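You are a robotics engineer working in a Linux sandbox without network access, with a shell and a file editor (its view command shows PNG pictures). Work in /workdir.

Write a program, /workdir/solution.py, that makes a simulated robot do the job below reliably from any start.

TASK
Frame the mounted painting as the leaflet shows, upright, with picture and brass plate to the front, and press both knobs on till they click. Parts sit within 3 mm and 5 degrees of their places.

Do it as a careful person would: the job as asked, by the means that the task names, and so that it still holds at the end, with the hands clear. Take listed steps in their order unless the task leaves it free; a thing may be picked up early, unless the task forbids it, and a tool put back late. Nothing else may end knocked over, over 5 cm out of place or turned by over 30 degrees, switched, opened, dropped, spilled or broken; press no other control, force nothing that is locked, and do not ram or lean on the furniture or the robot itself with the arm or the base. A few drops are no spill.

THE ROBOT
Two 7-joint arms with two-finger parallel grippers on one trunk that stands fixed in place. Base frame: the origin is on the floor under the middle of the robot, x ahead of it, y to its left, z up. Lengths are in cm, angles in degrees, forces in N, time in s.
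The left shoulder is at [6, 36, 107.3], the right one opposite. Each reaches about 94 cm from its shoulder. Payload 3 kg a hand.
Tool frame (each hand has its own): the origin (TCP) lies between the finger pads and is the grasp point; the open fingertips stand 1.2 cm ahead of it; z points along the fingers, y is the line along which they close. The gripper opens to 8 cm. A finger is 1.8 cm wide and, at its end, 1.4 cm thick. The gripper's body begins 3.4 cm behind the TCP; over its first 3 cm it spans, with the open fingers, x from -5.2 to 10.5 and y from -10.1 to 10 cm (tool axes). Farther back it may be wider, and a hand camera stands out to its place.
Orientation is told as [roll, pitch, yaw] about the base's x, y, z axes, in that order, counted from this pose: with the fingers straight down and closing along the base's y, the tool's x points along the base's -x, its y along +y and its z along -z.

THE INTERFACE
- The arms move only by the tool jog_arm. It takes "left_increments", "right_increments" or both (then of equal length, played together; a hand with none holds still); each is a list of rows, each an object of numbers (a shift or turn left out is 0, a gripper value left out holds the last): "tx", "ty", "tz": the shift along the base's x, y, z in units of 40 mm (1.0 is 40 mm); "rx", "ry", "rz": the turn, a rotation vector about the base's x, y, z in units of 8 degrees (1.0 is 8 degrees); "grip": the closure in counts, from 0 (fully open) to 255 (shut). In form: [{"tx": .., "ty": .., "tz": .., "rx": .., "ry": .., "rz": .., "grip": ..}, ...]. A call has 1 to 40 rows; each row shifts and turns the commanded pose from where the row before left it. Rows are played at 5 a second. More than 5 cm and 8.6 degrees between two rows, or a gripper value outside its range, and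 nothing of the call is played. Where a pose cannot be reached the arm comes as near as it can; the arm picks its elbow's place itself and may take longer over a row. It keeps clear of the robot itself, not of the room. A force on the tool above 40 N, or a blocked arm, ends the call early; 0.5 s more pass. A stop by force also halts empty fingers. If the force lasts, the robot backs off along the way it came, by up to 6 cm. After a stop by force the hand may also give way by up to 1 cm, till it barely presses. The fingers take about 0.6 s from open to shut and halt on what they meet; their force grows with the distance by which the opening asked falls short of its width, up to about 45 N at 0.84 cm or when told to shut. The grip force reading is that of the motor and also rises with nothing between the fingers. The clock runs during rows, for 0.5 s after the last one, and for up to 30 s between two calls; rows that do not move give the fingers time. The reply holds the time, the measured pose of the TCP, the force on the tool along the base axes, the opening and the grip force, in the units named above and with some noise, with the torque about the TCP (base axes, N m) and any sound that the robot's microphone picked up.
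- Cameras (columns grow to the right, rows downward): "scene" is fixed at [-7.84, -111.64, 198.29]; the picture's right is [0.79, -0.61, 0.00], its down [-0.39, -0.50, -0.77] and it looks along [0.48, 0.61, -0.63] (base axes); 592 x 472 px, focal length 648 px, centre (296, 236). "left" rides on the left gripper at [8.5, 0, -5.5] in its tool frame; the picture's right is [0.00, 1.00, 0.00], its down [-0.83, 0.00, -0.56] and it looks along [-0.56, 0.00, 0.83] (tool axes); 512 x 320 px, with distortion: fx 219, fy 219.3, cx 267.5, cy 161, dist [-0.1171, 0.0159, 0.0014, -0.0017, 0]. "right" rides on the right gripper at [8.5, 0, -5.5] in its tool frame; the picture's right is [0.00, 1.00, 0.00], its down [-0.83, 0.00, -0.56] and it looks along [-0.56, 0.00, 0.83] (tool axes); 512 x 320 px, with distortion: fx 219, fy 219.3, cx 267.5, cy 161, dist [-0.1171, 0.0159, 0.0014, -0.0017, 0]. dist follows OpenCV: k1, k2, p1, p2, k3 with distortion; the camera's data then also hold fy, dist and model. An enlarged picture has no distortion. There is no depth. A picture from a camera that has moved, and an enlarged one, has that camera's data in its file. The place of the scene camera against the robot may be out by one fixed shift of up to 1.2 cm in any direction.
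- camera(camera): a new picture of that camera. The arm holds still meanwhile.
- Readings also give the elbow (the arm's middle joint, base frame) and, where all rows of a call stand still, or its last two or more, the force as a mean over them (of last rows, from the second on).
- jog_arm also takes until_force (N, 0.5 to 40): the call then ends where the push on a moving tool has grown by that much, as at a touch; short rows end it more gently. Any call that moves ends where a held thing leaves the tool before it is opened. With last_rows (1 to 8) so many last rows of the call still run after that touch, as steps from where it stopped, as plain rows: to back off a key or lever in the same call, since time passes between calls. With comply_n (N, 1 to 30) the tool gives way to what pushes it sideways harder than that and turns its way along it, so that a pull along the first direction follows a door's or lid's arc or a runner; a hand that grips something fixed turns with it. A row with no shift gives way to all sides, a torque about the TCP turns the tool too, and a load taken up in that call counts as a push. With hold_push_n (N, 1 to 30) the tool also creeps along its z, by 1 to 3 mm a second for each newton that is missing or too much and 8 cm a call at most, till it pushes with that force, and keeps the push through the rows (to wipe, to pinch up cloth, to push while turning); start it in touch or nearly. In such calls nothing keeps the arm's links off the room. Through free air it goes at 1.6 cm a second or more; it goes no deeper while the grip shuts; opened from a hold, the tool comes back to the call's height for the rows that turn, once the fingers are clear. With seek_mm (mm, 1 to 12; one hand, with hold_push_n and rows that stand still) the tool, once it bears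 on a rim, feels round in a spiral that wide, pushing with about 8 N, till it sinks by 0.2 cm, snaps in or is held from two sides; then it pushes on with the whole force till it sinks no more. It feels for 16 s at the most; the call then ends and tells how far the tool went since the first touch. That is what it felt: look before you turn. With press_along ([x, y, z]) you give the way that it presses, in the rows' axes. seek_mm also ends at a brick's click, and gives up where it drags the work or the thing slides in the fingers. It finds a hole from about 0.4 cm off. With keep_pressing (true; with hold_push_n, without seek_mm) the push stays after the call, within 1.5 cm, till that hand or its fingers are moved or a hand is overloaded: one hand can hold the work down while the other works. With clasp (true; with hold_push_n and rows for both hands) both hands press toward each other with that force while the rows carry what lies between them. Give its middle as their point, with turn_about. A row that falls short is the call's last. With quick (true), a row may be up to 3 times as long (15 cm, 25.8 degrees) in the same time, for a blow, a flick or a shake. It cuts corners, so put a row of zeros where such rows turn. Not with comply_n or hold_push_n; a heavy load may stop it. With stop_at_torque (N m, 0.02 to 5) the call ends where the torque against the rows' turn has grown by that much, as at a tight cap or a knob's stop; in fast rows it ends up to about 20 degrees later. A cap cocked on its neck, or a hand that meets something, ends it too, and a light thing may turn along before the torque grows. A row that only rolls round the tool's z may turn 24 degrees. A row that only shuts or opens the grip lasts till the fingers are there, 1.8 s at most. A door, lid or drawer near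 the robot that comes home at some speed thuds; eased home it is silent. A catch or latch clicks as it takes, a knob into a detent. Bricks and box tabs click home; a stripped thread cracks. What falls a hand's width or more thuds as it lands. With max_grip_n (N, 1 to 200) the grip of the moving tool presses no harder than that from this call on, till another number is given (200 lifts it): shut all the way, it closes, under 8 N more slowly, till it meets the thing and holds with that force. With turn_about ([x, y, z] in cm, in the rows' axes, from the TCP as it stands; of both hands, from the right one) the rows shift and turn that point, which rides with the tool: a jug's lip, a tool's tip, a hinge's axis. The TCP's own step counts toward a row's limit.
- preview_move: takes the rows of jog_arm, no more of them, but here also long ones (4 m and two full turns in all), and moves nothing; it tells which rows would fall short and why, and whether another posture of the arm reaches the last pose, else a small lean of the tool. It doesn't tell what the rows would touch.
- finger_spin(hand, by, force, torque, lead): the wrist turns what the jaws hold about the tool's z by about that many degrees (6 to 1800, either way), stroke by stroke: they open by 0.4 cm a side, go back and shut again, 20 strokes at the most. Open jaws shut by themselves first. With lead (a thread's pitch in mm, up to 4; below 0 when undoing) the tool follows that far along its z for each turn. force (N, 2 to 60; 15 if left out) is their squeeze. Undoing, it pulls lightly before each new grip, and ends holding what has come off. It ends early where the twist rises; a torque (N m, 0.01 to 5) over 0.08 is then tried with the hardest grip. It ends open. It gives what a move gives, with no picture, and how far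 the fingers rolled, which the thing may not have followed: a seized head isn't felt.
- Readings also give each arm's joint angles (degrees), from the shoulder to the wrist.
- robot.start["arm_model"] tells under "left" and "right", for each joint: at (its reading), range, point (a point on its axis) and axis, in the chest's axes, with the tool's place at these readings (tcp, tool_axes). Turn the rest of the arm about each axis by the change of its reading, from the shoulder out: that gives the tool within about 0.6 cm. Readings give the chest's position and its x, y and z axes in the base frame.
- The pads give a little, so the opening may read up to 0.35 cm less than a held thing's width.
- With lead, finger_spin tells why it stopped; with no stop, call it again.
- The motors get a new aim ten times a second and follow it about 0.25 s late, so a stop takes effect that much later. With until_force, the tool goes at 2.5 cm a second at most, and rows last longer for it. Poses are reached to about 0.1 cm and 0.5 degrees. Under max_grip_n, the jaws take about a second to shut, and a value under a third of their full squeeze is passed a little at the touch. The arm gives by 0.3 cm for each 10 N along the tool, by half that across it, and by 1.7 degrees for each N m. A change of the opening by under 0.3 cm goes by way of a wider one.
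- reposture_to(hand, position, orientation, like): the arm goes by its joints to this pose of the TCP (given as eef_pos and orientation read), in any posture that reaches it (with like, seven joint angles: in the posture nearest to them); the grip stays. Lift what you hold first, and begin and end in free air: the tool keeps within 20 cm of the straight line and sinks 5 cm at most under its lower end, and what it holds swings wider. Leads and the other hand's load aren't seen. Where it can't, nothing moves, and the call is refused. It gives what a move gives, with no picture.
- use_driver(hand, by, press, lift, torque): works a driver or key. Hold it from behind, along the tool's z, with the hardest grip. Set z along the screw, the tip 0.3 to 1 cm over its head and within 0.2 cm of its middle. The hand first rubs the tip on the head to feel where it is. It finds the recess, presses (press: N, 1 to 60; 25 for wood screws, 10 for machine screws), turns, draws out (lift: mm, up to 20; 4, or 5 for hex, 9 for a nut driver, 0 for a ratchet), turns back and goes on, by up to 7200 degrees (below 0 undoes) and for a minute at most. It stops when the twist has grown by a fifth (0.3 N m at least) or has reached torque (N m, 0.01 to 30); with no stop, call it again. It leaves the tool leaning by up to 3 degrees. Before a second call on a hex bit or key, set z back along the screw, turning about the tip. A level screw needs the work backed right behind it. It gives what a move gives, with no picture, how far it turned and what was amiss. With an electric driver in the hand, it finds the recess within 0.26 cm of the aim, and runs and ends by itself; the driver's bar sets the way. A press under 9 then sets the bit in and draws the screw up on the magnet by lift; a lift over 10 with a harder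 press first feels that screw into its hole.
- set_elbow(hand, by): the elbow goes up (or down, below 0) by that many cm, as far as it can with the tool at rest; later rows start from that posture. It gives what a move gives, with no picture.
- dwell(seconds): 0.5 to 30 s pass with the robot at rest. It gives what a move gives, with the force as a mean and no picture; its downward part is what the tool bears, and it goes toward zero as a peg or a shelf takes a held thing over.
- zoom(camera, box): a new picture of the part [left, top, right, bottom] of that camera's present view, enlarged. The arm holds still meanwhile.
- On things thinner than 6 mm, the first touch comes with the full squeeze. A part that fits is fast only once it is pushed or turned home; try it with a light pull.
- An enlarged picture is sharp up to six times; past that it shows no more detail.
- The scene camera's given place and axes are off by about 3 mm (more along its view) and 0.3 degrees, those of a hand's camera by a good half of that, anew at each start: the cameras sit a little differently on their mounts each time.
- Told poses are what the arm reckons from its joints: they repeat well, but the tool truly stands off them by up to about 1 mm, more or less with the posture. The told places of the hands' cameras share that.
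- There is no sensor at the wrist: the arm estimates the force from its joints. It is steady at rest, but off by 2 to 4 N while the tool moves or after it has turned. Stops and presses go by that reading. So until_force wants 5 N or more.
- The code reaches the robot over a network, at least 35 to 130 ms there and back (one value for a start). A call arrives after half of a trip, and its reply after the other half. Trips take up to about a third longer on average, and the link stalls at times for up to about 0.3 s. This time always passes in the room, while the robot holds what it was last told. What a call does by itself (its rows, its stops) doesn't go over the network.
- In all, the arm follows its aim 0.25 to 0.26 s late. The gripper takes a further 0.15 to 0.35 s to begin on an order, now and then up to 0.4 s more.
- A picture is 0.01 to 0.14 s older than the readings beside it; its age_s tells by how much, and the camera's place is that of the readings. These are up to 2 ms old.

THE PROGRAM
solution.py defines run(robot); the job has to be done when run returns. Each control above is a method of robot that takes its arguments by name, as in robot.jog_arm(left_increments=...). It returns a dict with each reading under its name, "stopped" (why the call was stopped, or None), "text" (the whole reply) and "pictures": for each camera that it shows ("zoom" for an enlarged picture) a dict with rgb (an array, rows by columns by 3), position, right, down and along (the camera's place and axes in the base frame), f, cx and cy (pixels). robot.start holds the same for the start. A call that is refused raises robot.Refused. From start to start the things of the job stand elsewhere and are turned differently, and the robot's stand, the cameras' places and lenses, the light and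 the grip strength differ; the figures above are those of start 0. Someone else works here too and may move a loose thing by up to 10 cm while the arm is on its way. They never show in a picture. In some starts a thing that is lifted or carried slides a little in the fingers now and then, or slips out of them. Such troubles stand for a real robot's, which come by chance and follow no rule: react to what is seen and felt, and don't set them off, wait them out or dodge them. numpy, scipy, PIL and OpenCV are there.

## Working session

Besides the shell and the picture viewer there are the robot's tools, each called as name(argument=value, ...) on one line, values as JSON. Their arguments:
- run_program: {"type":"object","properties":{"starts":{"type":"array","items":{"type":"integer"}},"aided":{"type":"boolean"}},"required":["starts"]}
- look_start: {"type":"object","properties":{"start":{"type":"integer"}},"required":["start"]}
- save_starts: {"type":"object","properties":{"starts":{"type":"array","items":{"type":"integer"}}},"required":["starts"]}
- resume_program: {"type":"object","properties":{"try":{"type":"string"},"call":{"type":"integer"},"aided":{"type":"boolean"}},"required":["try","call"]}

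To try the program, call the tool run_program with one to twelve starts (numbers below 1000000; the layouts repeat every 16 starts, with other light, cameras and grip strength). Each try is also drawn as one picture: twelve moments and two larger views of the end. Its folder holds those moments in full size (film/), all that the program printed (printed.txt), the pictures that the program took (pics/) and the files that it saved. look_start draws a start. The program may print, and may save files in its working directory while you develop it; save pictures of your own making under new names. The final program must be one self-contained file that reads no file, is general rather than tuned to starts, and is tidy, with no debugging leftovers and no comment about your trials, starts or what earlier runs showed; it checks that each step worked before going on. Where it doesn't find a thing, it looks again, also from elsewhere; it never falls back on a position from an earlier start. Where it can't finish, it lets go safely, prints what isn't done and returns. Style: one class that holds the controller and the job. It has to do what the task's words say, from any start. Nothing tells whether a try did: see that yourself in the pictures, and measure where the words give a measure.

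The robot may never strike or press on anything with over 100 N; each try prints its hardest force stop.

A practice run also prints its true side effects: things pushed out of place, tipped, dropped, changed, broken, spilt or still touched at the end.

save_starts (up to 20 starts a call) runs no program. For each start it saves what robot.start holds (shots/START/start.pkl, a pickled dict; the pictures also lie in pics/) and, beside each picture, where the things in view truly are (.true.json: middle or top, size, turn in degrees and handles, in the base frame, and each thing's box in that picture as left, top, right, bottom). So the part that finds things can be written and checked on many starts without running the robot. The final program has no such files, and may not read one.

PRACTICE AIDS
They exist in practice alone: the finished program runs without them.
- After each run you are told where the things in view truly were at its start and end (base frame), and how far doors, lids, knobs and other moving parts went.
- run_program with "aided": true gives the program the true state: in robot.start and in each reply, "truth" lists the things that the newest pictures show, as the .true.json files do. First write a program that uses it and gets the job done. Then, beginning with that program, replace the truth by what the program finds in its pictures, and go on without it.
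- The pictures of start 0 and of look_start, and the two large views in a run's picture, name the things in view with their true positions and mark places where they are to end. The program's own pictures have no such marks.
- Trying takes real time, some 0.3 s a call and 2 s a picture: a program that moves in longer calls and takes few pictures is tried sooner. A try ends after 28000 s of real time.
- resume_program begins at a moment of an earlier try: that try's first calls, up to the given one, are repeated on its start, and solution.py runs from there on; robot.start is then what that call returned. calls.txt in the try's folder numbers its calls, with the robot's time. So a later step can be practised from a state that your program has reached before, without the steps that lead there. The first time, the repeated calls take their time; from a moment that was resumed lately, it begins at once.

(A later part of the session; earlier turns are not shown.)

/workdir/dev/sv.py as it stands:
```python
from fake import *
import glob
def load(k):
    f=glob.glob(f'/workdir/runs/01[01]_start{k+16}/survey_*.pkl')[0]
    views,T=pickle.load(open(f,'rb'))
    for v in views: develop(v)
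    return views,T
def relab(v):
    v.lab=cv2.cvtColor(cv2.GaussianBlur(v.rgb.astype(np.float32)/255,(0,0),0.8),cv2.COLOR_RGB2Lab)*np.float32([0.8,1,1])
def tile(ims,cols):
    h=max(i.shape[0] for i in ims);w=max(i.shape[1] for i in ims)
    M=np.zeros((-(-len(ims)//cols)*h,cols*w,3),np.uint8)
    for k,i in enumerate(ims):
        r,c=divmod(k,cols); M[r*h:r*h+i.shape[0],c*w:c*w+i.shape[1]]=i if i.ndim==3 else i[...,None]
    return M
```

```bash
cd /workdir/dev; sed -n 1065,1624p ctl.py
```

```text
        """The places still open for a part, as poses in the plinth's axes."""
        if part.kind in GROOVE_X:
            return [shift(GROOVE_X[part.kind], 0, 0)]
        if part.kind == "rail":
            return [placed(0, 0, POST_HEIGHT, yaw) for yaw in (0, 180)]
        taken = [other.seat[1, 3] for other in self.all_of(part.kind) if other.seat is not None]
        sides = [y for y in (SOCKET_Y, -SOCKET_Y) if y not in taken]
        if part.kind == "post":
            return [placed(0, y, 0, 180 * (y > 0)) for y in sides]
        return [placed(0, y, POST_HEIGHT + RAIL_HEIGHT, yaw) for y in sides for yaw in range(0, 360, 30)]

    @staticmethod
    def stroke(part, grasp):
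        """Heights over its seat at which a part begins to go in, and at which the hand lets it go."""
        if part.kind not in GROOVE_X:
            return {"post": TENON, "rail": DOWEL, "knob": DOWEL - RAIL_HEIGHT}[part.kind], 0.0
        fingertips = corners_of(moved(grasp, finger_boxes(1.5)))[:, 2].min()
        return POST_HEIGHT, max(0.0, SHEET_HEIGHT + 0.35 - fingertips)

    def seating_plans(self, part, hand, grasps):
        """How a hand that holds the part with one of the grasps could put it in its place."""
        options, routes = [], []
        for (grasp, penalty), seat in itertools.product(grasps, self.seats(part)):
            entry, release = self.stroke(part, grasp)
            tool = seat @ grasp
            if abs(tool[int(part.kind == "knob"), 1]) > 0.8 and tool[2, 2] < -0.85 and release < 4.8:
                askew = abs(tool[:3, 1] @ (-1, -0.27 * SIDE[hand], 0)) * (part.kind == "knob")
                options.append((grasp, seat, penalty + 3 * askew))
                heights = (release, (release + entry) / 2, entry + 3)
                routes.append([self.plinth.pose @ shift(0, 0, height) @ tool for height in heights])
        carried = self.hand_boxes(hand, grasp_width(part.kind, grasps[0][0]) + 1.2, loaded=False)
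        found = self.plans(hand, routes, carried, self.obstacles(hand, [part], other_arm=False),
                           [option[2] for option in options], margin=0.05)
        for plan in found:
            plan.grasp, plan.seat, _ = options[plan.index]
        return found

    def fetch(self, part):
        """Gets a part into a hand that can seat it, and returns that hand's plan."""
        kind = part.kind
        proper = {hand: [(plan.grasp, plan.cost) for plan in self.seating_plans(part, hand, seating_grasps(kind))]
                  for hand in HANDS}
        for _ in range(4):
            if part.holder is None:
                passing = leaving_room(kind, side_grasps(kind), seating_grasps(kind)) if part.pose[2, 2] < 0.7 else []
                plan = self.make_way(part, {
                    hand: proper[hand] + leaving_room(kind, passing, proper[OTHER[hand]])
                    + [(grasp, penalty + 5) for grasp, penalty in passing] for hand in HANDS})
                if plan:
                    self.pick(part, plan)
                else:
                    self.park(part, boxes_of([part]) if part.pose[2, 2] > 0.7 else [])
        for _ in range(4 if part.holder else 0):
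            held = [(inverse(part.in_hand), 0.0)]
            found = self.seating_plans(part, part.holder, held)
            if found:
                return found[0]
            grasps = leaving_room(kind, proper[OTHER[part.holder]], held)
            if not grasps:
                grasps = leaving_room(kind, side_grasps(kind), held)
                grasps = leaving_room(kind, grasps, proper[part.holder]) or grasps
            self.hand_over(part, grasps or side_grasps(kind))
        raise RuntimeError(f"no hand can bring the {kind} to its place")

    def sight(self, part, seat, reach=2.7):
        """Measures a part that hangs over its place together with the frame; returns both cameras' views."""
        hand, entry = part.holder, self.stroke(part, inverse(part.in_hand))[0]
        width, tall = {"post": 3.5, "knob": 2.5}.get(part.kind, 8.5), part.kind not in ("rail", "knob")
        place = self.plinth.pose @ shift(seat[:3, 3] + Z * (entry if part.kind != "post" else 0))
        views = [self.photo(OTHER[hand], apply(place, corners_of([box((-1.6, -width, -4), (1.6, width, 5 + 4 * tall))]))),
                 self.photo(hand, apply(place, corners_of([box((-3, -width, -2), (3, width, 4))])))]
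        top = [self.photo(OTHER[hand], apply(part.pose, corners_of([box((-1, -width, 10), (1, width, 20))])))] if tall else []
        if not self.inspect_load(part, views + top, reach):
            raise RuntimeError(f"the {part.kind} can't be made out in the {hand} hand")
        tool, before = self.tool(hand), placed(*self.plinth.pose[:3, 3], yaw_of(self.plinth.pose))
        move_group(self.frame, before @ inverse(self.plinth.pose))
        matches = self.measure(views, [([part], tool, BETWEEN_PADS), (self.frame, before, STANDING)], (ARM_SLACK, 0))
        part.in_hand = squared(inverse(tool) @ part.pose)
        if matches[1][0] < 0.4:
            move_group(self.frame, before @ inverse(self.plinth.pose))
            raise RuntimeError("the frame is not where it was")
        return views

    def wedged(self, views, limit=0.33):
        """Whether the pictures show a post pushed aside, as it is by a sheet that has missed its groove."""
        posts = self.all_of("post")
        upright = [post.pose for post in posts]
        self.measure(views, [([post], post.pose, IN_SOCKET) for post in posts], reaches=(14, 10, 6, 4, 3))
        leans = [apply(inverse(pose) @ post.pose, POST_HEIGHT * Z)[1] for pose, post in zip(upright, posts)]
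        for pose, post in zip(upright, posts):
            post.pose = pose
        return min(leans) < -limit

    def present(self, part):
        """Holds a part over its place in view of the other hand's camera; returns that place."""
        for _ in range(3):
            plan = self.fetch(part)
            hand, helper, width = plan.hand, OTHER[plan.hand], 2 if part.kind in ("post", "knob") else 7
            self.rest(helper)
            self.travel(hand, plan.angles[-1])
            place = self.plinth.pose @ shift(plan.seat[:3, 3] + Z * self.stroke(part, plan.grasp)[0])
            swept = [(middle, half + 1) for angles in plan.angles for middle, half in self.whole_arm(hand, angles, 2)]
            toward, top = place[:3, :3] @ (-1, 0.2 * SIDE[helper], 0.6), 7
            if part.kind == "knob":
                gap = self.tool(hand)[:3, 0]
                toward, top = gap * np.sign(gap @ (-1, 0.5 * SIDE[helper], 0)) + 0.3 * Z, 4
            points = corners_of([box((-1, -width, -2), (1, width, top))])
            if part.kind in GROOVE_X:
                points = np.r_[points, rectangle(0, width, 0, SHEET_HEIGHT + 1)[1:3], rectangle(0, width, 0, -4)[1:3]]
            self.look_at(helper, apply(place, points), toward, 26, 16, [part] + self.frame, swept)
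            self.sight(part, plan.seat)
            if distance(inverse(part.in_hand), plan.grasp)[1] < 6:
                return plan.seat
        raise RuntimeError(f"the {part.kind} keeps turning in the fingers")

    def height_over(self, part, seat):
        return (inverse(self.plinth.pose @ seat) @ part.pose)[2, 3]

    def over(self, part, seat, height, aside=(0.0, 0.0), tilt=0.0):
        """The tool's pose that holds a part at a height over its entry; a tilt lifts one of a sheet's corners."""
        entry = self.stroke(part, inverse(part.in_hand))[0]
        tilting = about(seat[:3, 3] + np.sign(tilt) * SHEET_WIDTH / 2 * Y, turn(X, -tilt))
        return self.plinth.pose @ shift(*aside, entry + height) @ tilting @ seat @ inverse(part.in_hand)

    def depth(self, part, seat):
        """How far the highest corner of a part's foot has gone in."""
        middle, half = SHAPES[part.kind].boxes[0]
        foot = apply(inverse(self.plinth.pose @ seat) @ part.pose, rectangle(*half[:2], 0, 0))
        return self.stroke(part, inverse(part.in_hand))[0] - foot[:, 2].max()

    def close_in(self, part, seat):
        """Brings a part just over its entry and measures it there."""
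        hand = part.holder
        for _ in range(3):
            if self.depth(part, seat) < -1.5:
                self.glide(hand, self.over(part, seat, -self.depth(part, seat)), step=1.0)
            if self.glide(hand, self.over(part, seat, 0.7), step=0.5, hold=1, until_force=8)["stopped"]:
                self.nudge(hand, 3 * Z)
                self.sight(part, seat)
                continue
            self.sight(part, seat)
            if abs(self.depth(part, seat) + 0.7) < 0.4:
                return
            self.nudge(hand, Z)
        raise RuntimeError(f"the {part.kind} can't be brought over its place")

    def try_entry(self, part, seat, aside):
        """Lowers a part a little way into its place, and tells whether it went in.

        A sheet goes in with one corner, slides to the floor of that groove, and is then set straight.
        """
        hand, is_sheet = part.holder, part.kind in GROOVE_X
        side = SIDE[hand] * is_sheet
        tip = np.array([0, side * SHEET_WIDTH / 2, -TENON * (part.kind == "post")])
        self.settle(hand, self.over(part, seat, 0.6, aside - (0, 0.25 * side), 3.5 * side), apply(part.in_hand, tip))
        lowest = self.depth(part, seat) + SHEET_WIDTH * np.sin(np.radians(3.5)) * is_sheet
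        stopped = self.nudge(hand, (lowest - (0.5 if is_sheet else 0.65)) * Z, step=0.1, until_force=6)["stopped"]
        if is_sheet and not stopped:
            way = ((-0.5, 0.17, 3.5), (-0.5, 0.17, 0), (-0.9, 0.1, 0))
            stopped = self.glide(hand, *[self.over(part, seat, height, (aside[0], y * side), tilt * side)
                                         for height, y, tilt in way], step=0.2, until_force=8)["stopped"]
        if part.kind not in ("post", "knob") and self.depth(part, seat) > 0.3 and self.wedged(self.sight(part, seat, 0.3)):
            return False
        return self.depth(part, seat) > (0.45 if stopped else 0.3)

    def start_in(self, part, seat):
        """Feels for the entry in a widening spiral, looking again in between."""
        compact = part.kind in ("post", "knob")
        for k in range(16 if compact else 8):
            if k % 4 == 0 or not compact:
                self.close_in(part, seat)
            if self.try_entry(part, seat, 0.045 * np.sqrt(k) * np.array([np.cos(2.4 * k), np.sin(2.4 * k)])):
                return
            self.nudge(part.holder, (0.8 if compact else 2.0) * Z)
        raise RuntimeError(f"the {part.kind} won't go in")

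    def push_home(self, part, seat):
        """Lowers a sheet as far as the fingers can go with it; presses any other part into its place."""
        hand, force = part.holder, PUSH.get(part.kind)
        if force:
            self.nudge(hand, -(self.height_over(part, seat) + 0.5 + 0.03 * force) * Z, step=0.15, until_force=force)
            return
        for _ in range(4):
            entry, release = self.stroke(part, inverse(part.in_hand))
            way = [self.over(part, seat, height) for height in (-self.depth(part, seat), release - entry)]
            self.glide(hand, *way, step=0.5, until_force=9)
            if self.wedged([self.photo(OTHER[hand], corners_of(boxes_of(self.all_of("post"))))], 0.55):
                break
            if self.height_over(part, seat) < release + 1.0:
                return
            self.nudge(hand, 0.3 * Z)
            self.sight(part, seat, 0.3)
            if self.depth(part, seat) < 0.1:
                break
        raise RuntimeError(f"the {part.kind} jams in its grooves")

    def install(self, part):
        """Fetches a part, lines it up over its place, lowers it home and checks that it sits there."""
        seat = self.present(part)
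        hand, self.clicked = part.holder, False
        try:
            self.start_in(part, seat)
            self.push_home(part, seat)
        except RuntimeError:
            if part.holder:
                self.nudge(hand, max(self.depth(part, seat) + 3, 0) * Z, step=0.8)
            if part.holder or self.depth(part, seat) < 0.3:
                raise
        self.let_go(hand, 1.2)
        self.variety = 0.0
        part.seat, self.parts = seat, self.but([part]) + [part]
        self.confirm(part, hand)

    def confirm(self, part, hand):
        """Makes sure that a part is in its seat, pressing it down if it isn't home yet."""
        quality, height = self.check_seat(part, HANDS)
        if quality < 0.6:
            self.rest(hand)
            self.look_at(OTHER[hand], corners_of(boxes_of([part])), (-0.7, 0.5 * SIDE[OTHER[hand]], 1), 26, 20, self.frame)
            quality, height = self.check_seat(part, [OTHER[hand]])
        if quality < 0.6:
            self.parts = self.but([part])
            raise RuntimeError(f"the {part.kind} is not in its place")
        part.pose = self.plinth.pose @ shift(0, 0, height) @ part.seat
        part.home = height < 0.25 and (self.clicked or part.kind != "knob")
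        if not part.home:
            self.press(part)

    def check_seat(self, part, hands):
        """How well the cameras, from where they are, show a part over its seat, and how high it stands there."""
        part.pose = self.plinth.pose @ part.seat
        views = [self.photo(hand, corners_of(boxes_of([part])), 3.0) for hand in hands]
        self.measure(views, [([other for other in self.frame if other is not part], self.plinth.pose, STANDING)], ARM_SLACK)
        part.pose = self.plinth.pose @ part.seat
        lifts = np.array([shift(0, 0, z) for z in np.arange(0, self.stroke(part, np.eye(4))[0], 0.1)])
        return self.best_fit(part, views, lifts, part.pose, SEATED, 3), self.height_over(part, part.seat)

    def press(self, part):
        """Presses with shut fingers on the top of a part that stands in its seat but isn't home."""
        top = corners_of(SHAPES[part.kind].boxes)[:, 2].max()
        presses = [self.plinth.pose @ shift(part.seat[:3, 3]) @ top_grasp(top + 1.2, yaw) for yaw in range(0, 360, 90)]
        height = max(self.height_over(part, part.seat), 4.8 * (part.kind in GROOVE_X))
        routes = [[shift(0, 0, z) @ press for z in (0.3, height + 3)] for press in presses]
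        found = [plan for hand in HANDS for plan in self.plans(
            hand, routes, self.hand_boxes(hand, 0), self.obstacles(hand, [part], other_arm=False), margin=0.05)]
        if not found:
            raise RuntimeError(f"no hand can press on the {part.kind}")
        plan = min(found, key=lambda plan: plan.cost)
        hand, force = plan.hand, PUSH.get(part.kind, 10) + 4
        self.rest(OTHER[hand])
        self.set_opening(hand, 0)
        self.travel(hand, plan.angles[-1])
        self.clicked = False
        self.nudge(hand, -(height + 3.5 + 0.03 * force) * Z, step=0.2, until_force=force)
        self.nudge(hand, Z)
        self.nudge(hand, -1.6 * Z, step=0.15, until_force=6)
        height = self.tool(hand)[2, 3] - presses[plan.index][2, 3]
< truncated lines 258-295 >
...key=lambda part: (part.seat is not None, part.holder is not None, part.pose[1, 3]))
            (self.install if part.seat is None else self.press)(part)
        self.look_over()

    def look_over(self):
        """Looks at the finished frame from the front: picture and plate have to show, and the knobs to be down."""
        self.rest("left")
        points = corners_of(boxes_of(self.frame))
        self.look_at("right", points, self.plinth.pose[:3, :3] @ (-1, -0.25, 0.5), 26, 16, self.frame)
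        views, painting = [self.photo("right", points)], self.all_of("painting")[0]
        shown = {"picture": max(self.shares(views, "paint", painting.pose, WINDOW), default=0) > 0.03,
                 "brass plate": max(self.shares(views, "brass", self.plinth.pose, PLATE), default=0) > 0.2}
        self.faults = [f"the {thing} doesn't show at the front" for thing in shown if not shown[thing]]
        for knob in self.all_of("knob"):
            self.clicked = True
            self.confirm(knob, "left")

    def attempt(self, step, *arguments):
        """Runs a step and tells whether it worked. When a trouble comes again, other plans are favoured."""
        try:
            step(*arguments)
            return True
        except (RuntimeError, self.robot.Refused) as trouble:
            self.report(trouble)
            self.variety, self.trouble = (self.variety + 1.5) * (str(trouble) == self.trouble), str(trouble)
            return False

    def run(self):
        for hand in HANDS:
            self.attempt(self.calibrate, hand)
        setbacks, fewest = 0, len(self.undone())
        while setbacks < SETBACKS and not self.attempt(self.work):
            setbacks, fewest = (setbacks + 1) * (len(self.undone()) >= fewest), min(fewest, len(self.undone()))
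        for step in (self.park, self.park, self.lay_down):
            for part in self.held():
                self.attempt(step, part)
        for hand in HANDS * 2:
            self.attempt(self.rest, hand)
        faults = [f"the {kind} is not in its place" for kind in self.undone()] + self.faults
        print(f"Not done: {'; '.join(faults)}." if faults else "The painting is framed.")

    def report(self, trouble):
        print(f"Setback: {trouble}.")

    def mask(self, view, what="table"):
        """1 where the picture shows the bare table top (or brass, or brown board), 0 elsewhere."""
        green, yellow = np.moveaxis(view.tint - self.table_tint[view.camera], -1, 0)
        if what == "brass":
            return np.float32((yellow > 0.3) & (yellow > -1.3 * green))
        if what == "brown":
            return np.float32(green < -0.36)
        if what == "paint":
            return np.float32((green > 0.1) | (yellow < -0.45) | (yellow > 0.4))
        green = green + 0.4 * np.minimum(yellow, 0) - 0.4 * np.maximum(yellow - 0.25, 0)
        return np.float32(np.clip((green + 0.15) / 0.07, 0, 1) * (view.rgb[..., 0] < 243))

    def shares(self, views, what, pose, points):
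        """For each view that faces a part's front (-x), the share of its points that show a colour."""
        points, found = apply(pose, points).reshape(-1, 3), []
        for view in views:
            values, shown = look_up(view, self.mask(view, what), points)
            if shown.mean() > 0.5 and unit(points.mean(0) - view.pose[:3, 3]) @ pose[:3, 0] > 0.25:
                found.append(float(values[shown].mean()))
        return found

    def colour_share(self, views, what, points):
        """The share of the points that show a colour, in the views that have them in the picture."""
        looks = [look_up(view, self.mask(view, what), points) for view in views]
        return float(np.median([values[shown].mean() for values, shown in looks if shown.mean() > 0.5] or [0]))

    def map_table(self, views):
        """Finds the table's colour and edges; returns a plan of it and how covered its cells are."""
        middle = lattice(shift(75, -12, self.table_high[2]), (18, 50, 0), 1.0).reshape(-1, 3)
        for hand in {view.camera for view in views} - set(self.table_tint):
            tints = [look_up(view, view.tint, middle) for view in views if view.camera == hand]
            self.table_tint[hand] = np.median(np.concatenate([tint[shown] for tint, shown in tints]), 0)
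        plan = lattice(shift(82, -15, self.table_high[2] + 0.9), (34, 68, 0), CELL)[:, :, 0]
        looks = [look_up(view, self.mask(view), plan) for view in views]
        count = sum(shown.astype(int) for _, shown in looks)
        bare = np.minimum(sum(values * shown for values, shown in looks) / np.clip(count / 3, 1, 1.5), 1)
        xs, ys = plan[bare.mean(1) > 0.3, 0, 0], plan[0, bare.mean(0) > 0.3, 1]
        if not self.parts:
            self.table_low[:2], self.table_high[1] = (xs[0] - 1.3, ys[0] - 1.3), ys[-1] + 1.3
        on_table = ((plan[..., :2] > self.table_low[:2] + 1.3) & (plan[..., :2] < self.table_high[:2] - 1.3)).all(-1)
        covered = (1 - bare) * on_table * (count > 0)
        return plan, np.float32(covered)

    def unexplained(self, views, plan, covered, known):
        """The covered cells that the pictures show and that none of the known parts accounts for."""
        covered, cells = covered.copy(), covered > 0.1
        witnesses = sum(look_up(view, view.tint, plan[cells])[1]
                        & ~hidden(view.pose[:3, 3], plan[cells], boxes_of(known) + view.robot, 0.3) for view in views)
        covered[cells] *= witnesses >= min(2, len(views))
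        return covered

    def clutter(self, views, border=0.5, height=4.5):
        """Boxes on the patches of the table that something unknown covers."""
        plan, covered = self.map_table(views)
        patches = np.uint8(self.unexplained(views, plan, covered, self.parts) > 0.6)
        patches = cv2.morphologyEx(patches, cv2.MORPH_OPEN, np.ones((5, 5)))
        outlines = cv2.findContours(patches, cv2.RETR_EXTERNAL, cv2.CHAIN_APPROX_SIMPLE)[0]
        rectangles = [cv2.minAreaRect(np.float32(plan[line[:, 0, 1], line[:, 0, 0], :2])) for line in outlines]
        return [(placed(*middle, self.table_high[2], yaw), np.r_[np.array(size) / 2 + border, height])
                for middle, size, yaw in rectangles]

    def locate(self, part, views, plan, covered, propped=False):
        """Lays a part where it best explains the covered cells; returns how well it fits there."""
        group, results = self.group_of(part), [(0.0, part.pose)]
        covered = self.unexplained(views, plan, covered, [other for other in self.but(group) if other.kind != "pane"])
        if part.kind == "knob":
            for spot in self.knob_spots(views, plan, covered):
                part.pose = shift(spot)
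                results.append((self.match_knob(part, views, 1.0), part.pose))
                if results[-1][0] > 0.9:
                    break
        else:
            yaws = range(-45, 46, 2) if part.kind == "leaflet" else range(-90, 90, 3)
            trials = [(*footprint(plan, covered, size, yaws), rest) for rest, size in resting_poses(part.kind)]
            for score, spot, rest in trials:
                if score > (-1.3 if propped else max(-0.7, max(trial[0] for trial in trials) - 0.15)):
                    move_group(group, shift(0, 0, self.table_high[2]) @ spot @ rest @ inverse(part.pose))
                    results.append((self.match_propped(part, views) if propped else self.match(part, views, 1.0, 3), part.pose))
        quality, pose = max(results, key=lambda result: result[0])
        move_group(group, pose @ inverse(part.pose))
        return quality

    def knob_spots(self, views, plan, covered):
        """Where a knob may be: at small covered patches of the table, or where brass shows on top of another part."""
        for _ in range(6):
            score, spot = footprint(plan, covered, np.array([1.5, 1.5]), [0])
            covered = covered * (np.linalg.norm(plan[..., :2] - spot[:2, 3], axis=-1) > 2.5)
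            if score > -0.7:
                yield spot[:3, 3]
        spots = self.ground(plan)
        raised, brass = spots[..., 2] > self.table_high[2], np.zeros(covered.shape)
        points, witnesses = spots[raised] + KNOB_HEIGHT / 2 * Z, 0
        for view in views:
            values, shown = look_up(view, self.mask(view, "brass"), points)
            shown &= ~hidden(view.pose[:3, 3], points, boxes_of(self.parts) + view.robot, 0.1)
            brass[raised] += values * shown
            witnesses += shown
        brass[raised] /= np.maximum(witnesses, 2)
        score = cv2.blur(brass, (5, 5)) - cv2.blur(brass, (17, 17))
        for _ in range(3):
            spot = spots.reshape(-1, 3)[score.argmax()]
            if score.max() > 0.25:
                yield spot
            score *= np.linalg.norm(spots - spot, axis=-1) > 2.5

    def find_one(self, kinds, views, plan, covered):
        """Adds the missing part of one of the kinds that the pictures show best; tells whether there was one."""
        trials = []
        for propped in (False, True):
            for kind in kinds:
                if len(self.all_of(kind)) < KIT[kind] and (kind in BARS or not propped):
                    part = new_part(kind, np.eye(4))
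                    trials.append((self.locate(part, views, plan, covered, propped) - 0.05 * propped, part))
            quality, part = max(trials, key=lambda trial: trial[0], default=(0, None))
            if quality > 0.6:
                break
        if quality <= (0.2 if "knob" in kinds else 0):
            return False
        self.parts.append(part)
        if part.kind == "plinth" and max(self.shares(views, "brass", part.pose, PLATE), default=0) < 0.2:
            part.pose = part.pose @ turn(Z, 180)
        return True

    def name_sheet(self, pose, views):
        """How unlike each of the four sheets the one at this pose looks."""
        def both_sides(what, points):
            return self.shares(views, what, pose, points) + self.shares(views, what, pose @ turn(Z, 180), points) or [0.5]

        clear, edge = (min(0.7 * np.percentile(both_sides("table", points), [50, 100]).sum(), 1) for points in (WINDOW, BORDER))
        brown = np.median(both_sides("brown", WINDOW))
        return {"board": clear + edge + 1 - brown, "painting": clear + edge + brown,
                "mount": 1 - clear + edge, "pane": 2 - clear - edge}

    def stock_blocks(self, views):
        """Tells from the pictures which of the missing sheets stands in which block."""
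        trials = []
        for block in [part for part in self.loose() if part.kind == "block"]:
            if any(not self.all_of(kind) for kind in GROOVE_X):
                sheet = new_part("pane", block.pose @ shift(0, 0, SLOT_FLOOR))
                sheet.block = block
                self.match(sheet, views, 0.75, 4.5)
                if self.measure(views, [([sheet], sheet.pose, IN_SLOT)])[0][0] > 0.5:
                    trials += [(cost, kind, sheet) for kind, cost in self.name_sheet(sheet.pose, views).items()]
        for cost, kind, sheet in sorted(trials, key=lambda trial: trial[0]):
            if cost < 1.0 and not self.all_of(kind) and not any(part is sheet for part in self.parts):
                sheet.kind = kind
                self.parts.append(sheet)
                if kind == "painting" and max(self.shares(views, "paint", sheet.pose, WINDOW), default=1) < 0.03:
                    sheet.pose = sheet.pose @ turn(Z, 180)

    def read_table(self, views):
        """Checks the known parts against the pictures, and looks for those that are missing."""
        plan, covered = self.map_table(views)
        for part in self.loose():
            before, group = part.pose, self.group_of(part)
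            quality = self.match(part, views, 0.5, 0)
            if part.kind == "plinth" and quality < 0.45:
                if self.locate(part, views, plan, covered) < quality + 0.15:
                    move_group(group, before @ inverse(part.pose))
            elif self.held():
                move_group(group, before @ inverse(part.pose))
            elif quality < (0.75 if part.kind in BARS else 0.3):
                self.parts = self.but(group)
        if self.held():
            return
        for kinds in (["leaflet"], ["plinth"], ["block"], BARS, ["knob"]):
            if "knob" in kinds:
                self.measure(views, [self.body(part) for part in self.loose()], ARM_SLACK)
            while self.find_one(kinds, views, plan, covered):
                pass
            if "block" in kinds:
                self.stock_blocks(views)
        for part in self.loose():
            if self.match(part, views, 0, 0) < 0.55 and not any(member.home for member in self.group_of(part)):
                self.parts = self.but(self.group_of(part))

    def loose(self):
        """One part of each group that stands on the table by itself."""
        return [part for part in self.parts if part.holder is None and part.seat is None
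                and not any(other.block is part for other in self.parts)]

    def survey(self):
        """Looks over the whole table from several sides, and again from elsewhere if something is missing."""
        for spread in (0, 6, 9):
            views = self.survey_views(spread)
            self.read_table(views)
            if self.held() or len(self.parts) == sum(KIT.values()) + len(GROOVE_X):
                return
        upright = len(self.all_of("block")) < KIT["block"]
        self.unknown = self.clutter(views, 2.5, SHEET_HEIGHT + 1) if upright else self.clutter(views)

    def survey_views(self, spread=0):
        views, free = [], [hand for hand in HANDS if self.load(hand) is None]
        for hand in free if self.parts else ():
            self.rest(hand)
        self.unknown = [box((53, -90, 70), (130, 50, 99)), box((95, -90, 70), (130, 50, 110))]
        try:
            for hand in free:
                for eye, middle in SURVEY[hand]:
                    patch = corners_of([box((54, middle - 30, 75), (100, middle + 30, 75.1))])
                    toward = eye - patch.mean(0) + self.random.uniform(-spread, spread, 3) * [1, 2, 0]
                    self.look_at(hand, patch, toward, np.linalg.norm(toward), 6)
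                    views.append(self.photo(hand, patch, 3))
                self.rest(hand)
        finally:
            self.unknown = []
        return views


ORDER = ("post", "board", "painting", "mount", "pane", "rail", "knob")
SETBACKS = 12
KIT = {"leaflet": 1, "plinth": 1, "block": 4, "rail": 1, "post": 2, "knob": 2}
WINDOW = lattice(shift(0, 0, 10), (0, 3, 4.5), 0.3)
BORDER = np.concatenate([lattice(shift(0, y, 11), (0, 0, 5), 0.3) for y in (-5.6, 5.6)])
GROOVED_FACE = lattice(shift(0, 1.1, 13), (1.25, 0, 4), 0.05)[:, 0, ::5]
PLATE = lattice(shift(-4, 0, -1.2), (0, 2, 0.3), 0.25)
SURVEY = {"left": [((72, 0, 122), -2), ((66, 30, 120), 8), ((48, 14, 116), 4)],
          "right": [((52, -22, 118), -24), ((74, -26, 122), -28), ((64, -62, 118), -42)]}


def run(robot):
    Framer(robot).run()
```

```bash
cd /workdir/dev; cat dbg.py; cat mf.py; cat lg; ls /workdir; ls /workdir/runs 2>/dev/null | tail -5; df -h /workdir | tail -1
```

```text
import pickle, time, traceback, warnings
warnings.filterwarnings('ignore')
np.set_printoptions(precision=2, suppress=True, linewidth=200)
TN={'frame plinth':'plinth','grooved post':'post','clear pane':'pane','window mount':'mount','mounted painting':'painting','backing board':'board','top rail':'rail','brass knob':'knob','slotted block':'block','framing leaflet':'leaflet'}
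LOG=[]
class Dbg(Framer):
    n=0; nm=0; truth=None; quiet=False
    def log(s,*a):
        LOG.append(f"[{s.n} {s.reading['time']:.0f}s] "+' '.join(map(str,a))+'\n'); open('log.txt','a').write(LOG[-1])
    def send(s,control,**a):
        try: r=Framer.send(s,control,**a)
        except s.robot.Refused as e:
            s.log('REFUSED',control,e); raise
        s.n+=1
        ex=[l for l in r['text'].split('\n') if not l.startswith(('left_','right_','time','chest','left joints','right joints','stops so far'))]
        if control in('jog_arm','reposture_to','dwell'):
            h=a.get('hand') or ('left' if 'left_increments' in a else 'right')
            if ex or 'until_force' in a or 'hold_push_n' in a: s.log('   ',control[:3],h,{k:v for k,v in a.items() if k in('until_force','hold_push_n')},r[h+'_eef_pos'],'F',r[h+'_force'],'w',r[h+'_grip_width'],[e[:110] for e in ex])
            if 'other arm' in r['text']:
                A=s.whole_arm(h); B=s.whole_arm(OTHER[h]); G=np.array([[box_clearance([np.eye(4)],[x],[y])[0] for y in B] for x in A])
                s.log('NOTE arms',round(G.min(),1),[int(x) for x in np.unravel_index(G.argmin(),G.shape)],s.angles(h),s.angles(OTHER[h]),ex)
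            if 'passed its limit' in r['text'] or 'thud' in r['text']: s.log('NOTE',ex)
            if control=='reposture_to' and np.abs(s.angles(h)-a['like']).max()>12: s.log('POSTURE off',s.angles(h),np.array(a['like']))
        if control=='zoom' and 'truth' in r:
            s.truth=s.truth or {}
            for t in r['truth']: s.truth[(TN.get(t['name']),)+tuple(t['centre'])]=(s.n,t)
            s.last_truth=r['truth']
        return r
    def measure(s,views,bodies,camera_slack=0.0,**o):
        if s.quiet: return Framer.measure(s,views,bodies,camera_slack,**o)
        pre=pickle.dumps(([SimpleNamespace(**{k:v for k,v in vars(w).items() if k not in('lab','tint')}) for w in views],bodies,s.but([p for b in bodies for p in b[0]]),camera_slack,o))
        old=[b[0][0].pose for b in bodies]; vp=[w.pose for w in views]
        res=Framer.measure(s,views,bodies,camera_slack,**o); s.nm+=1
        name=f'm{s.n:04d}_{s.nm:03d}_{bodies[0][0][0].kind}'.replace(' ','')
        open(name+'.pkl','wb').write(pre)
        allp=s.parts; ims=[]
        for w in views:
            im=w.rgb[:,:,::-1].copy()
            for k,b in enumerate(bodies):
                P,_,_=edge_points(w,b[0],s.but(b[0]),12.)
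                for u in project(w,P): cv2.circle(im,(int(u[0]*8),int(u[1]*8)),6,[(255,0,255),(255,255,0),(0,255,255),(255,0,0)][k%4],-1,cv2.LINE_AA,3)
            ims.append(im)
        cv2.imwrite(name+'.jpg',np.hstack(ims) if len(ims)<4 else np.vstack([np.hstack((ims+[ims[0]*0]*2)[i:i+3]) for i in range(0,len(ims),3)]),[1,92])
        s.log('  fit',name,[(b[0][0].kind,round(float(m[0]),2),m[1],np.r_[difference(o_,b[0][0].pose)]) for b,m,o_ in zip(bodies[:3],res,old)],[np.r_[difference(a,w.pose)] for a,w in zip(vp,views)][:1] if np.max(camera_slack)>0 else '')
        return res
    def take_hold(s,hand,part):
        Framer.take_hold(s,hand,part); g=inverse(part.in_hand)
        s.log('hold',hand,part.kind,'at',g[:3,3],'z',g[:3,2],'w',s.opening(hand),'tool',s.tool(hand)[:3,3],'q',s.angles(hand).round())
    def settle(s,hand,goal,tip,**k):
        n=s.n; Framer.settle(s,hand,goal,tip,**k)
        s.log('  settled',s.n-n,'miss',apply(s.tool(hand),tip)-apply(goal,tip),difference(goal,s.tool(hand))[1])
    def try_entry(s,part,seat,aside):
        r=Framer.try_entry(s,part,seat,aside); P=inverse(s.plinth.pose@shift(seat[:3,3]))@part.pose
        s.log('TAP',part.kind,part.holder,aside,'in' if r else 'OUT','depth',round(s.depth(part,seat),2),'foot',apply(P,[0,0,-TENON*(part.kind=='post')])[:2],difference(s.plinth.pose@seat,part.pose)[1]); return r
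    def calibrate(s,h):
        a=s.mount[h]; Framer.calibrate(s,h); s.log('CAL',h,np.r_[difference(np.eye(4),inverse(a)@s.mount[h])])
    def examine(s,k):
        a=k.pose; s.hush(Framer.examine,k); s.log('examined',k.kind,middle_of(k),'turned',round(distance(a,k.pose)[1]),'up',round(k.pose[2,2],1),getattr(s,'qs',[])[-6:]); s.qs=[]
    def match(s,*a):
        q=Framer.match(s,*a); s.qs=getattr(s,'qs',[])[-8:]+[round(float(q),2)]; return q
    def wedged(s,v,*a):
        r=Framer.wedged(s,v,*a)
        if r: s.log('NOTE wedged')
        return r
    def save(s,tag):
        pickle.dump({k:v for k,v in vars(s).items() if k not in('robot','reading')},open(f'state_{tag}.pkl','wb')); s.log('STATE',tag,'cpu',round(time.process_time()))
    def install(s,part):
        s.save(f'{s.n}'); s.log('=== install',part.kind); Framer.install(s,part)
    def park(s,part,*k):
        s.log('=== park',part.kind,middle_of(part)); Framer.park(s,part,*k); s.log('parked',middle_of(part))
    def ribbing(s,*a):
        r=Framer.ribbing(s,*a); s.log('  ribbing',r); return r
    def slide_aside(s,p,k):
        s.log('=== slide',p.kind,middle_of(p)); Framer.slide_aside(s,p,k); s.log('slid',middle_of(p),yaw_of(p.pose))
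    def grip(s,p,plan):
        if plan: s.log('  grip',p.kind,plan.hand,plan.approach[1:],plan.approach[0][:3,3],round(plan.cost,1))
        return Framer.grip(s,p,plan)
    def report(s,e):
        s.log('TROUBLE',e,[x.name for x in traceback.extract_tb(e.__traceback__) if x.name not in('run','work','attempt')][-5:]); s.ntr=getattr(s,'ntr',0)+1
        s.save(f'{s.n}')
        if s.ntr>=MAXT : raise SystemError('stop')
    def read_table(s,views):
        pickle.dump(([SimpleNamespace(**{k:v for k,v in vars(w).items() if k not in('lab','tint')}) for w in views],s.parts,s.table_tint),open(f'survey_{s.n}.pkl','wb'))
        s.quiet=True; Framer.read_table(s,views); s.quiet=False
        s.log('SURVEY',len(s.parts),[(p.kind,middle_of(p).round(1).tolist()) for p in s.loose()])
    def hush(s,f,*a,**k):
        q,s.quiet=s.quiet,True
        try: return f(s,*a,**k)
        finally: s.quiet=q
    def draw(s,views,part,tag):
        s.nm+=1; name=f'm{s.n:04d}_{s.nm:03d}_{part.kind}_{tag}'; ims=[]
        for w in views:
            im=w.rgb[:,:,::-1].copy()
            for u in project(w,edge_points(w,[part],s.but([part]),12.)[0]): cv2.circle(im,(int(u[0]*8),int(u[1]*8)),6,(255,0,255),-1,cv2.LINE_AA,3)
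            ims.append(im)
        cv2.imwrite(name+'.jpg',np.hstack(ims),[1,92]); return name
    def dump(s,views,part,*rest):
        return pickle.dumps(([SimpleNamespace(**{k:v for k,v in vars(w).items() if k not in('lab','tint')}) for w in views],part,s.but([part]),rest))
    def refind(s,part,views,*a):
        pre=s.dump(views,part,*a); old=part.pose
        try: s.hush(Framer.refind,part,views,*a)
        finally:
            name=s.draw(views,part,'refind'); open(name+'.pkl','wb').write(pre); new=part.pose
            q=s.hush(Framer.match,part,views,0,0); move_group(s.group_of(part),new@inverse(part.pose))
            s.log('  ',name,round(q,2),np.r_[difference(old,new)],'up',round(new[2,2],1))
    def best_fit(s,part,views,motions,frame,slack,*a):
        pre=s.dump(views,part,frame,slack); old=part.pose
        q=s.hush(Framer.best_fit,part,views,motions,frame,slack,*a)
        name=s.draw(views,part,'best'); open(name+'.pkl','wb').write(pre)
        d=difference(inverse(frame)@old,inverse(frame)@part.pose)
        s.log('  ',name,round(q,2),np.r_[d],'NOTE slid' if part.holder and distance(old,part.pose)[0]>0.7 else '')
        return q
    def still_there(s,part,hand):
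        group,before=s.group_of(part),part.pose; views=[s.photo(hand, corners_of(boxes_of(group)), 1.5)]
        share,count=s.hush(Framer.measure,views,[s.body(part)])[0]; d=difference(before,part.pose)
        s.log('  ',s.draw(views,part,'still'),round(share,2),count,np.r_[d]); move_group(group, before @ inverse(part.pose))
        return share > 0.45 or count < 15
    def look_over(s):
        s.log('=== look over'); Framer.look_over(s)
    def shares(s,v,what,*a):
        r=Framer.shares(s,v,what,*a)
        if not s.undone(): s.log('  shares',what,r)
        return r
    def press(s,p):
        s.log('NOTE press',p.kind); Framer.press(s,p)
    def check_seat(s,part,hand):
        r=Framer.check_seat(s,part,hand); s.log('seat',part.kind,np.array(r)); return r
MAXT=14
def run(robot):
    d=Dbg(robot)
    try: d.run()
    except SystemError: pass
    except Exception: d.log(traceback.format_exc())
    open('log.txt','w').write(''.join(LOG)); print(''.join(l[:160]+'\n'*(len(l)>160) for l in LOG if 'TROUBLE' in l or 'Traceback' in l or 'NOTE' in l),'undone',d.undone(),d.faults)
from sv import *
import __main__
def state(run,k,tag):
    f=Framer(FakeRobot(k%16)); f.__dict__.update(pickle.load(open(f'/workdir/runs/{run}_start{k}/state_{tag}.pkl','rb'))); return f
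def meas(run,k,n):
    views,bodies,others,cs,o=pickle.load(open(glob.glob(f'/workdir/runs/{run}_start{k}/m{n:04d}_*.pkl')[-1],'rb'))
    for v in views: develop(v)
    return views,bodies,others,cs,o
if __name__=='__main__':
    f=state('012',8,124); views,bodies,others,cs,o=meas('012',8,127)
    f.parts=others+bodies[0][0]; v=views[0]
    m=f.mask(v); print(f.table_tint, np.median(v.tint[m>0.5],0))
    cv2.imwrite('/tmp/a.png',np.hstack([v.rgb[...,::-1],np.uint8(np.dstack([m]*3)*255)]))
def part_pkl(run,k,n):
    views,part,others,rest=pickle.load(open(sorted(glob.glob(f'/workdir/runs/{run}_start{k}/m{n:04d}_*_[rb]e*.pkl'))[-1],'rb'))
    for v in views: develop(v)
    tag=max(int(x.split('_')[-1][:-4]) for x in glob.glob(f'/workdir/runs/{run}_start{k}/state_*.pkl'))
    f=state(run,k,tag); f.parts=others+[part]
    return f,views,part,rest
#!/bin/bash
# lg run start from to [width]
sed 's/array//g; s/  */ /g; s/the force on the tool changed by as much as was asked.*/TOUCH/; s/until_force/uf/' /workdir/runs/$1_start$2/log.txt | awk -v a=$3 -v b=$4 '{n=substr($1,2)+0; if(n>=a&&n<=b) print}' | grep -v -E "STATE" | cut -c1-${5:-170}
__pycache__
dev
mont.py
pics
runs
shots
solution.py
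start0
029_start94
029_start95
029_start96
029_start97
029_start98
/dev/vda        252G   15G   67G  18% /
```

```bash
cd /workdir/dev; sed -n 1320,1362p ctl.py; sed -n 812,832p ctl.py; sed -n 293,311p ctl.py
```

```text
        self.nudge(hand, -1.6 * Z, step=0.15, until_force=6)
        height = self.tool(hand)[2, 3] - presses[plan.index][2, 3]
        self.nudge(hand, 4 * Z)
        part.pose, part.home = self.plinth.pose @ shift(0, 0, max(height, 0)) @ part.seat, height < 0.3
        if not part.home:
            raise RuntimeError(f"the {part.kind} won't go home")

    def undone(self):
        """The parts that are not home yet, in the leaflet's order."""
        return [kind for kind in ORDER for _ in range(KIT.get(kind, 1) - sum(part.home for part in self.all_of(kind)))]

    def take_stock(self):
        """Finds the parts, puts down what isn't needed yet, and lifts off what lies on something else."""
        self.survey()
        if not self.all_of("plinth"):
            raise RuntimeError("the plinth is nowhere to be seen")
        if self.plinth.home and np.greater(distance(self.plinth.pose, self.site), (6, 12)).any():
            self.plinth.home = False
        if not self.plinth.home:
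            self.site = self.workplace()
        for part in self.held():
            if part.kind != self.undone()[0] or not self.plinth.home:
                self.park(part)
        for part in sorted(self.loose(), key=lambda part: not is_propped(part)):
            if part.kind in ("plinth", *PUSH) and not (part.examined or part.home or self.held()):
                self.examine(part)
            if is_propped(part) and not self.held():
                self.park(part, boxes_of([part]))
                raise RuntimeError(f"the {part.kind} lay on something")

    def work(self):
        self.take_stock()
        if (len(self.frame) == 1 or not self.plinth.home) and not self.held():
            self.place_plinth()
        while self.undone():
            kind = self.undone()[0]
            waiting = [part for part in self.all_of(kind) if not part.home]
            if not waiting:
                raise RuntimeError(f"the {kind} is nowhere to be seen")
            part = max(waiting, key=lambda part: (part.seat is not None, part.holder is not None, part.pose[1, 3]))
            (self.install if part.seat is None else self.press)(part)
        self.look_over()

                if clearance(*arm_boxes(self.chain[taker], take.angles, self.hand_boxes(taker, opening)), arms).min() > 1.2:
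                    self.rest(taker)
                    self.travel(giver, give.angles[-1])
                    return
        raise RuntimeError(f"the hands find no way to pass the {part.kind}")

    # ------------------------------------------------------------ making room

    def free_grasps(self, part):
        """For each hand, the grasps with which a part can be moved about the table."""
        if part.pose[2, 2] > 0.7:
            grasps = seating_grasps(part.kind) + leaning_grasps(part.kind)
        else:
            grasps = tumbling_grasps(part) if part.kind == "knob" else side_grasps(part.kind)
        return dict.fromkeys(HANDS, grasps + (rescuing_grasps(part) if part.kind == "knob" else []))

    def frame_room(self):
        """The space that the finished frame takes, with room for the hands that work on it."""
        return moved(self.plinth.pose if self.plinth.home else self.site, [box((-5, -11, -2), (5, 11, 23))])

    def slide_aside(self, sheet, keep_clear):
            tree.append(branch + [reached])
            return arrived

        if advance(start, goal)[1]:
            return [goal]
        tools = forward(chain, [start, goal])[:, 6] @ chain.tool
        lifts = np.array([shift(x, y * SIDE[hand], z) for x, y in ((0, 0), (-6, 0), (0, 15)) for z in (8, 16, 24, 0)])
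        raised = solve_postures(chain, (lifts @ tools[:, None]).reshape(-1, 4, 4),
                                np.repeat([start, goal], len(lifts), 0), 15, 0.0)[0].reshape(2, -1, 7)
        trees = [[start]], [[goal]]
        for k in range(500):
            this, pick = k % 2, k // 2
            if pick < len(lifts):
                target = raised[this, pick]
            else:
                share, (a, b) = self.random.uniform(), self.random.integers(len(lifts), size=2)
                target = raised[0, a] * share + raised[1, b] * (1 - share)
                target += self.random.normal(0, [7, 7, 7, 7, 14, 14, 20]) * (1 + k / 150)
            grow(trees[this], np.clip(target, chain.limits[:, 0] + 9, chain.limits[:, 1] - 9))
```

```bash
cd /workdir/runs; grep -h "knob_best" 02[6-9]_*/log.txt | sed 's/[][]/ /g' | awk '{print $3, $4, $5,$6,$7,$8,$9,$10}' | awk '{d=sqrt($3*$3+$4*$4+$5*$5); r=sqrt($6*$6+$7*$7+$8*$8); print d, r, $2, $1}' | sort -rn | head -20; grep -h "knob_best" 02[6-9]_*/log.txt | wc -l; grep -l "knob_best.*NOTE slid" 0*/log.txt; cd ../dev; ./lg 029 95 0 2000 200 | grep -n -E "TROUBLE|SURVEY|mount|slid" | cut -c1-420 | head -40
```

```text
3.32962 17.08 1.0 m0676_129_knob_best
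3.15089 15.24 0.94 m0671_127_knob_best
0.574543 1.83 0.71 m0595_119_knob_best
0.438634 3.02 0.97 m0667_125_knob_best
0.388973 2.29 0.7 m0599_121_knob_best
0.270185 0.45 0.98 m0624_117_knob_best
0.269072 1.54 0.82 m0797_120_knob_best
0.255734 0.26 0.98 m0642_119_knob_best
0.252389 0.3 1.08 m0588_109_knob_best
0.238747 2.55 0.92 m0554_111_knob_best
0.236008 0.19 0.97 m0563_122_knob_best
0.230217 2.3 0.86 m0654_125_knob_best
0.226274 0.92 0.78 m0611_118_knob_best
0.208806 0.4 1.01 m0607_111_knob_best
0.201246 0.0447214 0.86 m0607_124_knob_best
0.178326 0.0282843 0.88 m0629_115_knob_best
0.174929 0.39 1.01 m0612_127_knob_best
0.172337 1.6 0.96 m0558_113_knob_best
0.172047 2.15 0.89 m0605_120_knob_best
0.172047 1.8 0.91 m0611_113_knob_best
172
029_start94/log.txt
5:[25 36s] SURVEY 15 [('leaflet', [104.7, -20.6, 88.2]), ('plinth', [77.3, -16.1, 76.2]), ('pane', [72.9, -51.6, 84.5]), ('mount', [73.6, 16.3, 84.5]), ('board', [92.4, 8.7, 84.5]), ('painting', [83.6, 
116:[273 441s] === slide mount [73.6 16.32 84.5 ]
117:[273 441s] grip mount left (0, 0) [ 0. 0. 15.55] 0.1
118:[280 453s] m0280_048_mount_refind 1.0 [ 0.11 -0.1 -0. 0.01 -0.02 -0.11] up 1.0
120:[283 458s] m0283_049_mount_still 0.99 108 [-0.02 -0.01 0. 0.06 -0.09 -0.26]
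121:[284 459s] hold left mount at [ 0. 0.01 15.52] z [-0. 0. -1.] w 0.13 tool [73.82 16.3 91.12] q [ 7. 38. 11. 87. -8. 56. -34.]
122:[287 469s] slid [73.07 22.21 84.52] 95.31256797843578
170:[371 577s] === install mount
171:[371 577s] grip mount left (0, 0) [ 0. 0. 15.55] 1.1
172:[379 588s] m0379_074_mount_refind 0.0 [-0. 0. 0. 0. -0. -0.] up 1.0
173:[379 588s] TROUBLE the mount is not where it was ['grip', 'grip', 'refind', 'hush', 'refind']
174:[405 627s] SURVEY 15 [('leaflet', [104.8, -20.7, 88.2]), ('plinth', [64.6, -6.2, 76.1]), ('block', [91.1, 8.4, 76.3]), ('block', [83.3, -44.6, 76.3]), ('pane', [73.0, -51.6, 84.5]), ('rail', [60.2, -4
175:[405 627s] === install mount
176:[405 627s] grip mount left (0, 0) [ 0. 0. 15.55] 1.0
177:[410 639s] m0410_075_mount_refind 0.97 [-0.14 -0.04 -0. -0.03 -0.01 0.13] up 1.0
179:[413 644s] m0413_076_mount_still 1.0 106 [-0.02 0.01 0. -0.03 -0. -0.01]
180:[414 645s] hold left mount at [-0. -0.01 15.54] z [-0. 0. -1.] w 0.13 tool [73.39 16.19 91.13] q [ -0. 39. 22. 88. -18. 57. -148.]
181:[428 674s] m0428_077_mount_best 1.06 [ 0.13 -0. -0.03 -0. -0.11 0. ] 
182:[428 674s] fit m0428_078_mount [('mount', 0.99, 174, ([ 0. , -0.04, 0.02, 0.04, -0. , 0. ])), ('plinth', 0.98, 348, ([-0.01, 0.05, 0.01, 0. , -0.03, 0.07]))] [([-0. , -0.03, 0.08, 0.01, 0.06, -0.01])]
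184:[433 679s] m0433_079_mount_best 1.07 [ 0.01 -0. 0.11 0.01 0. -0. ] 
185:[433 679s] fit m0433_080_mount [('mount', 0.97, 190, ([ 0. , -0.03, 0.08, -0.03, 0. , -0. ])), ('plinth', 0.97, 341, ([ 0.05, -0.03, 0.03, 0. , -0.08, 0.02]))] [([ 0.05, -0.03, 0.09, -0.03, 0. , 0.03]
189:[446 693s] m0446_081_mount_best 1.07 [ 0.03 0.01 0.06 -0.01 -0.02 0. ] 
190:[446 693s] fit m0446_082_mount [('mount', 1.0, 181, ([ 0.01, -0.02, 0.09, -0.02, -0. , 0. ])), ('plinth', 0.97, 310, ([-0.03, 0.01, -0.01, 0.01, -0.09, -0.04]))] [([-0.01, -0.02, 0.09, -0.02, -0.01, 0
192:[446 693s] TAP mount left [0. 0.] in depth 0.81 foot [0. 0.1] [-0.15 0.37 -0.23]
196:[452 703s] m0452_086_mount_best 1.01 [ 0.04 0.04 0.09 -0.06 0.13 0.03] 
197:[452 703s] seat mount [1.01 0.09]
```

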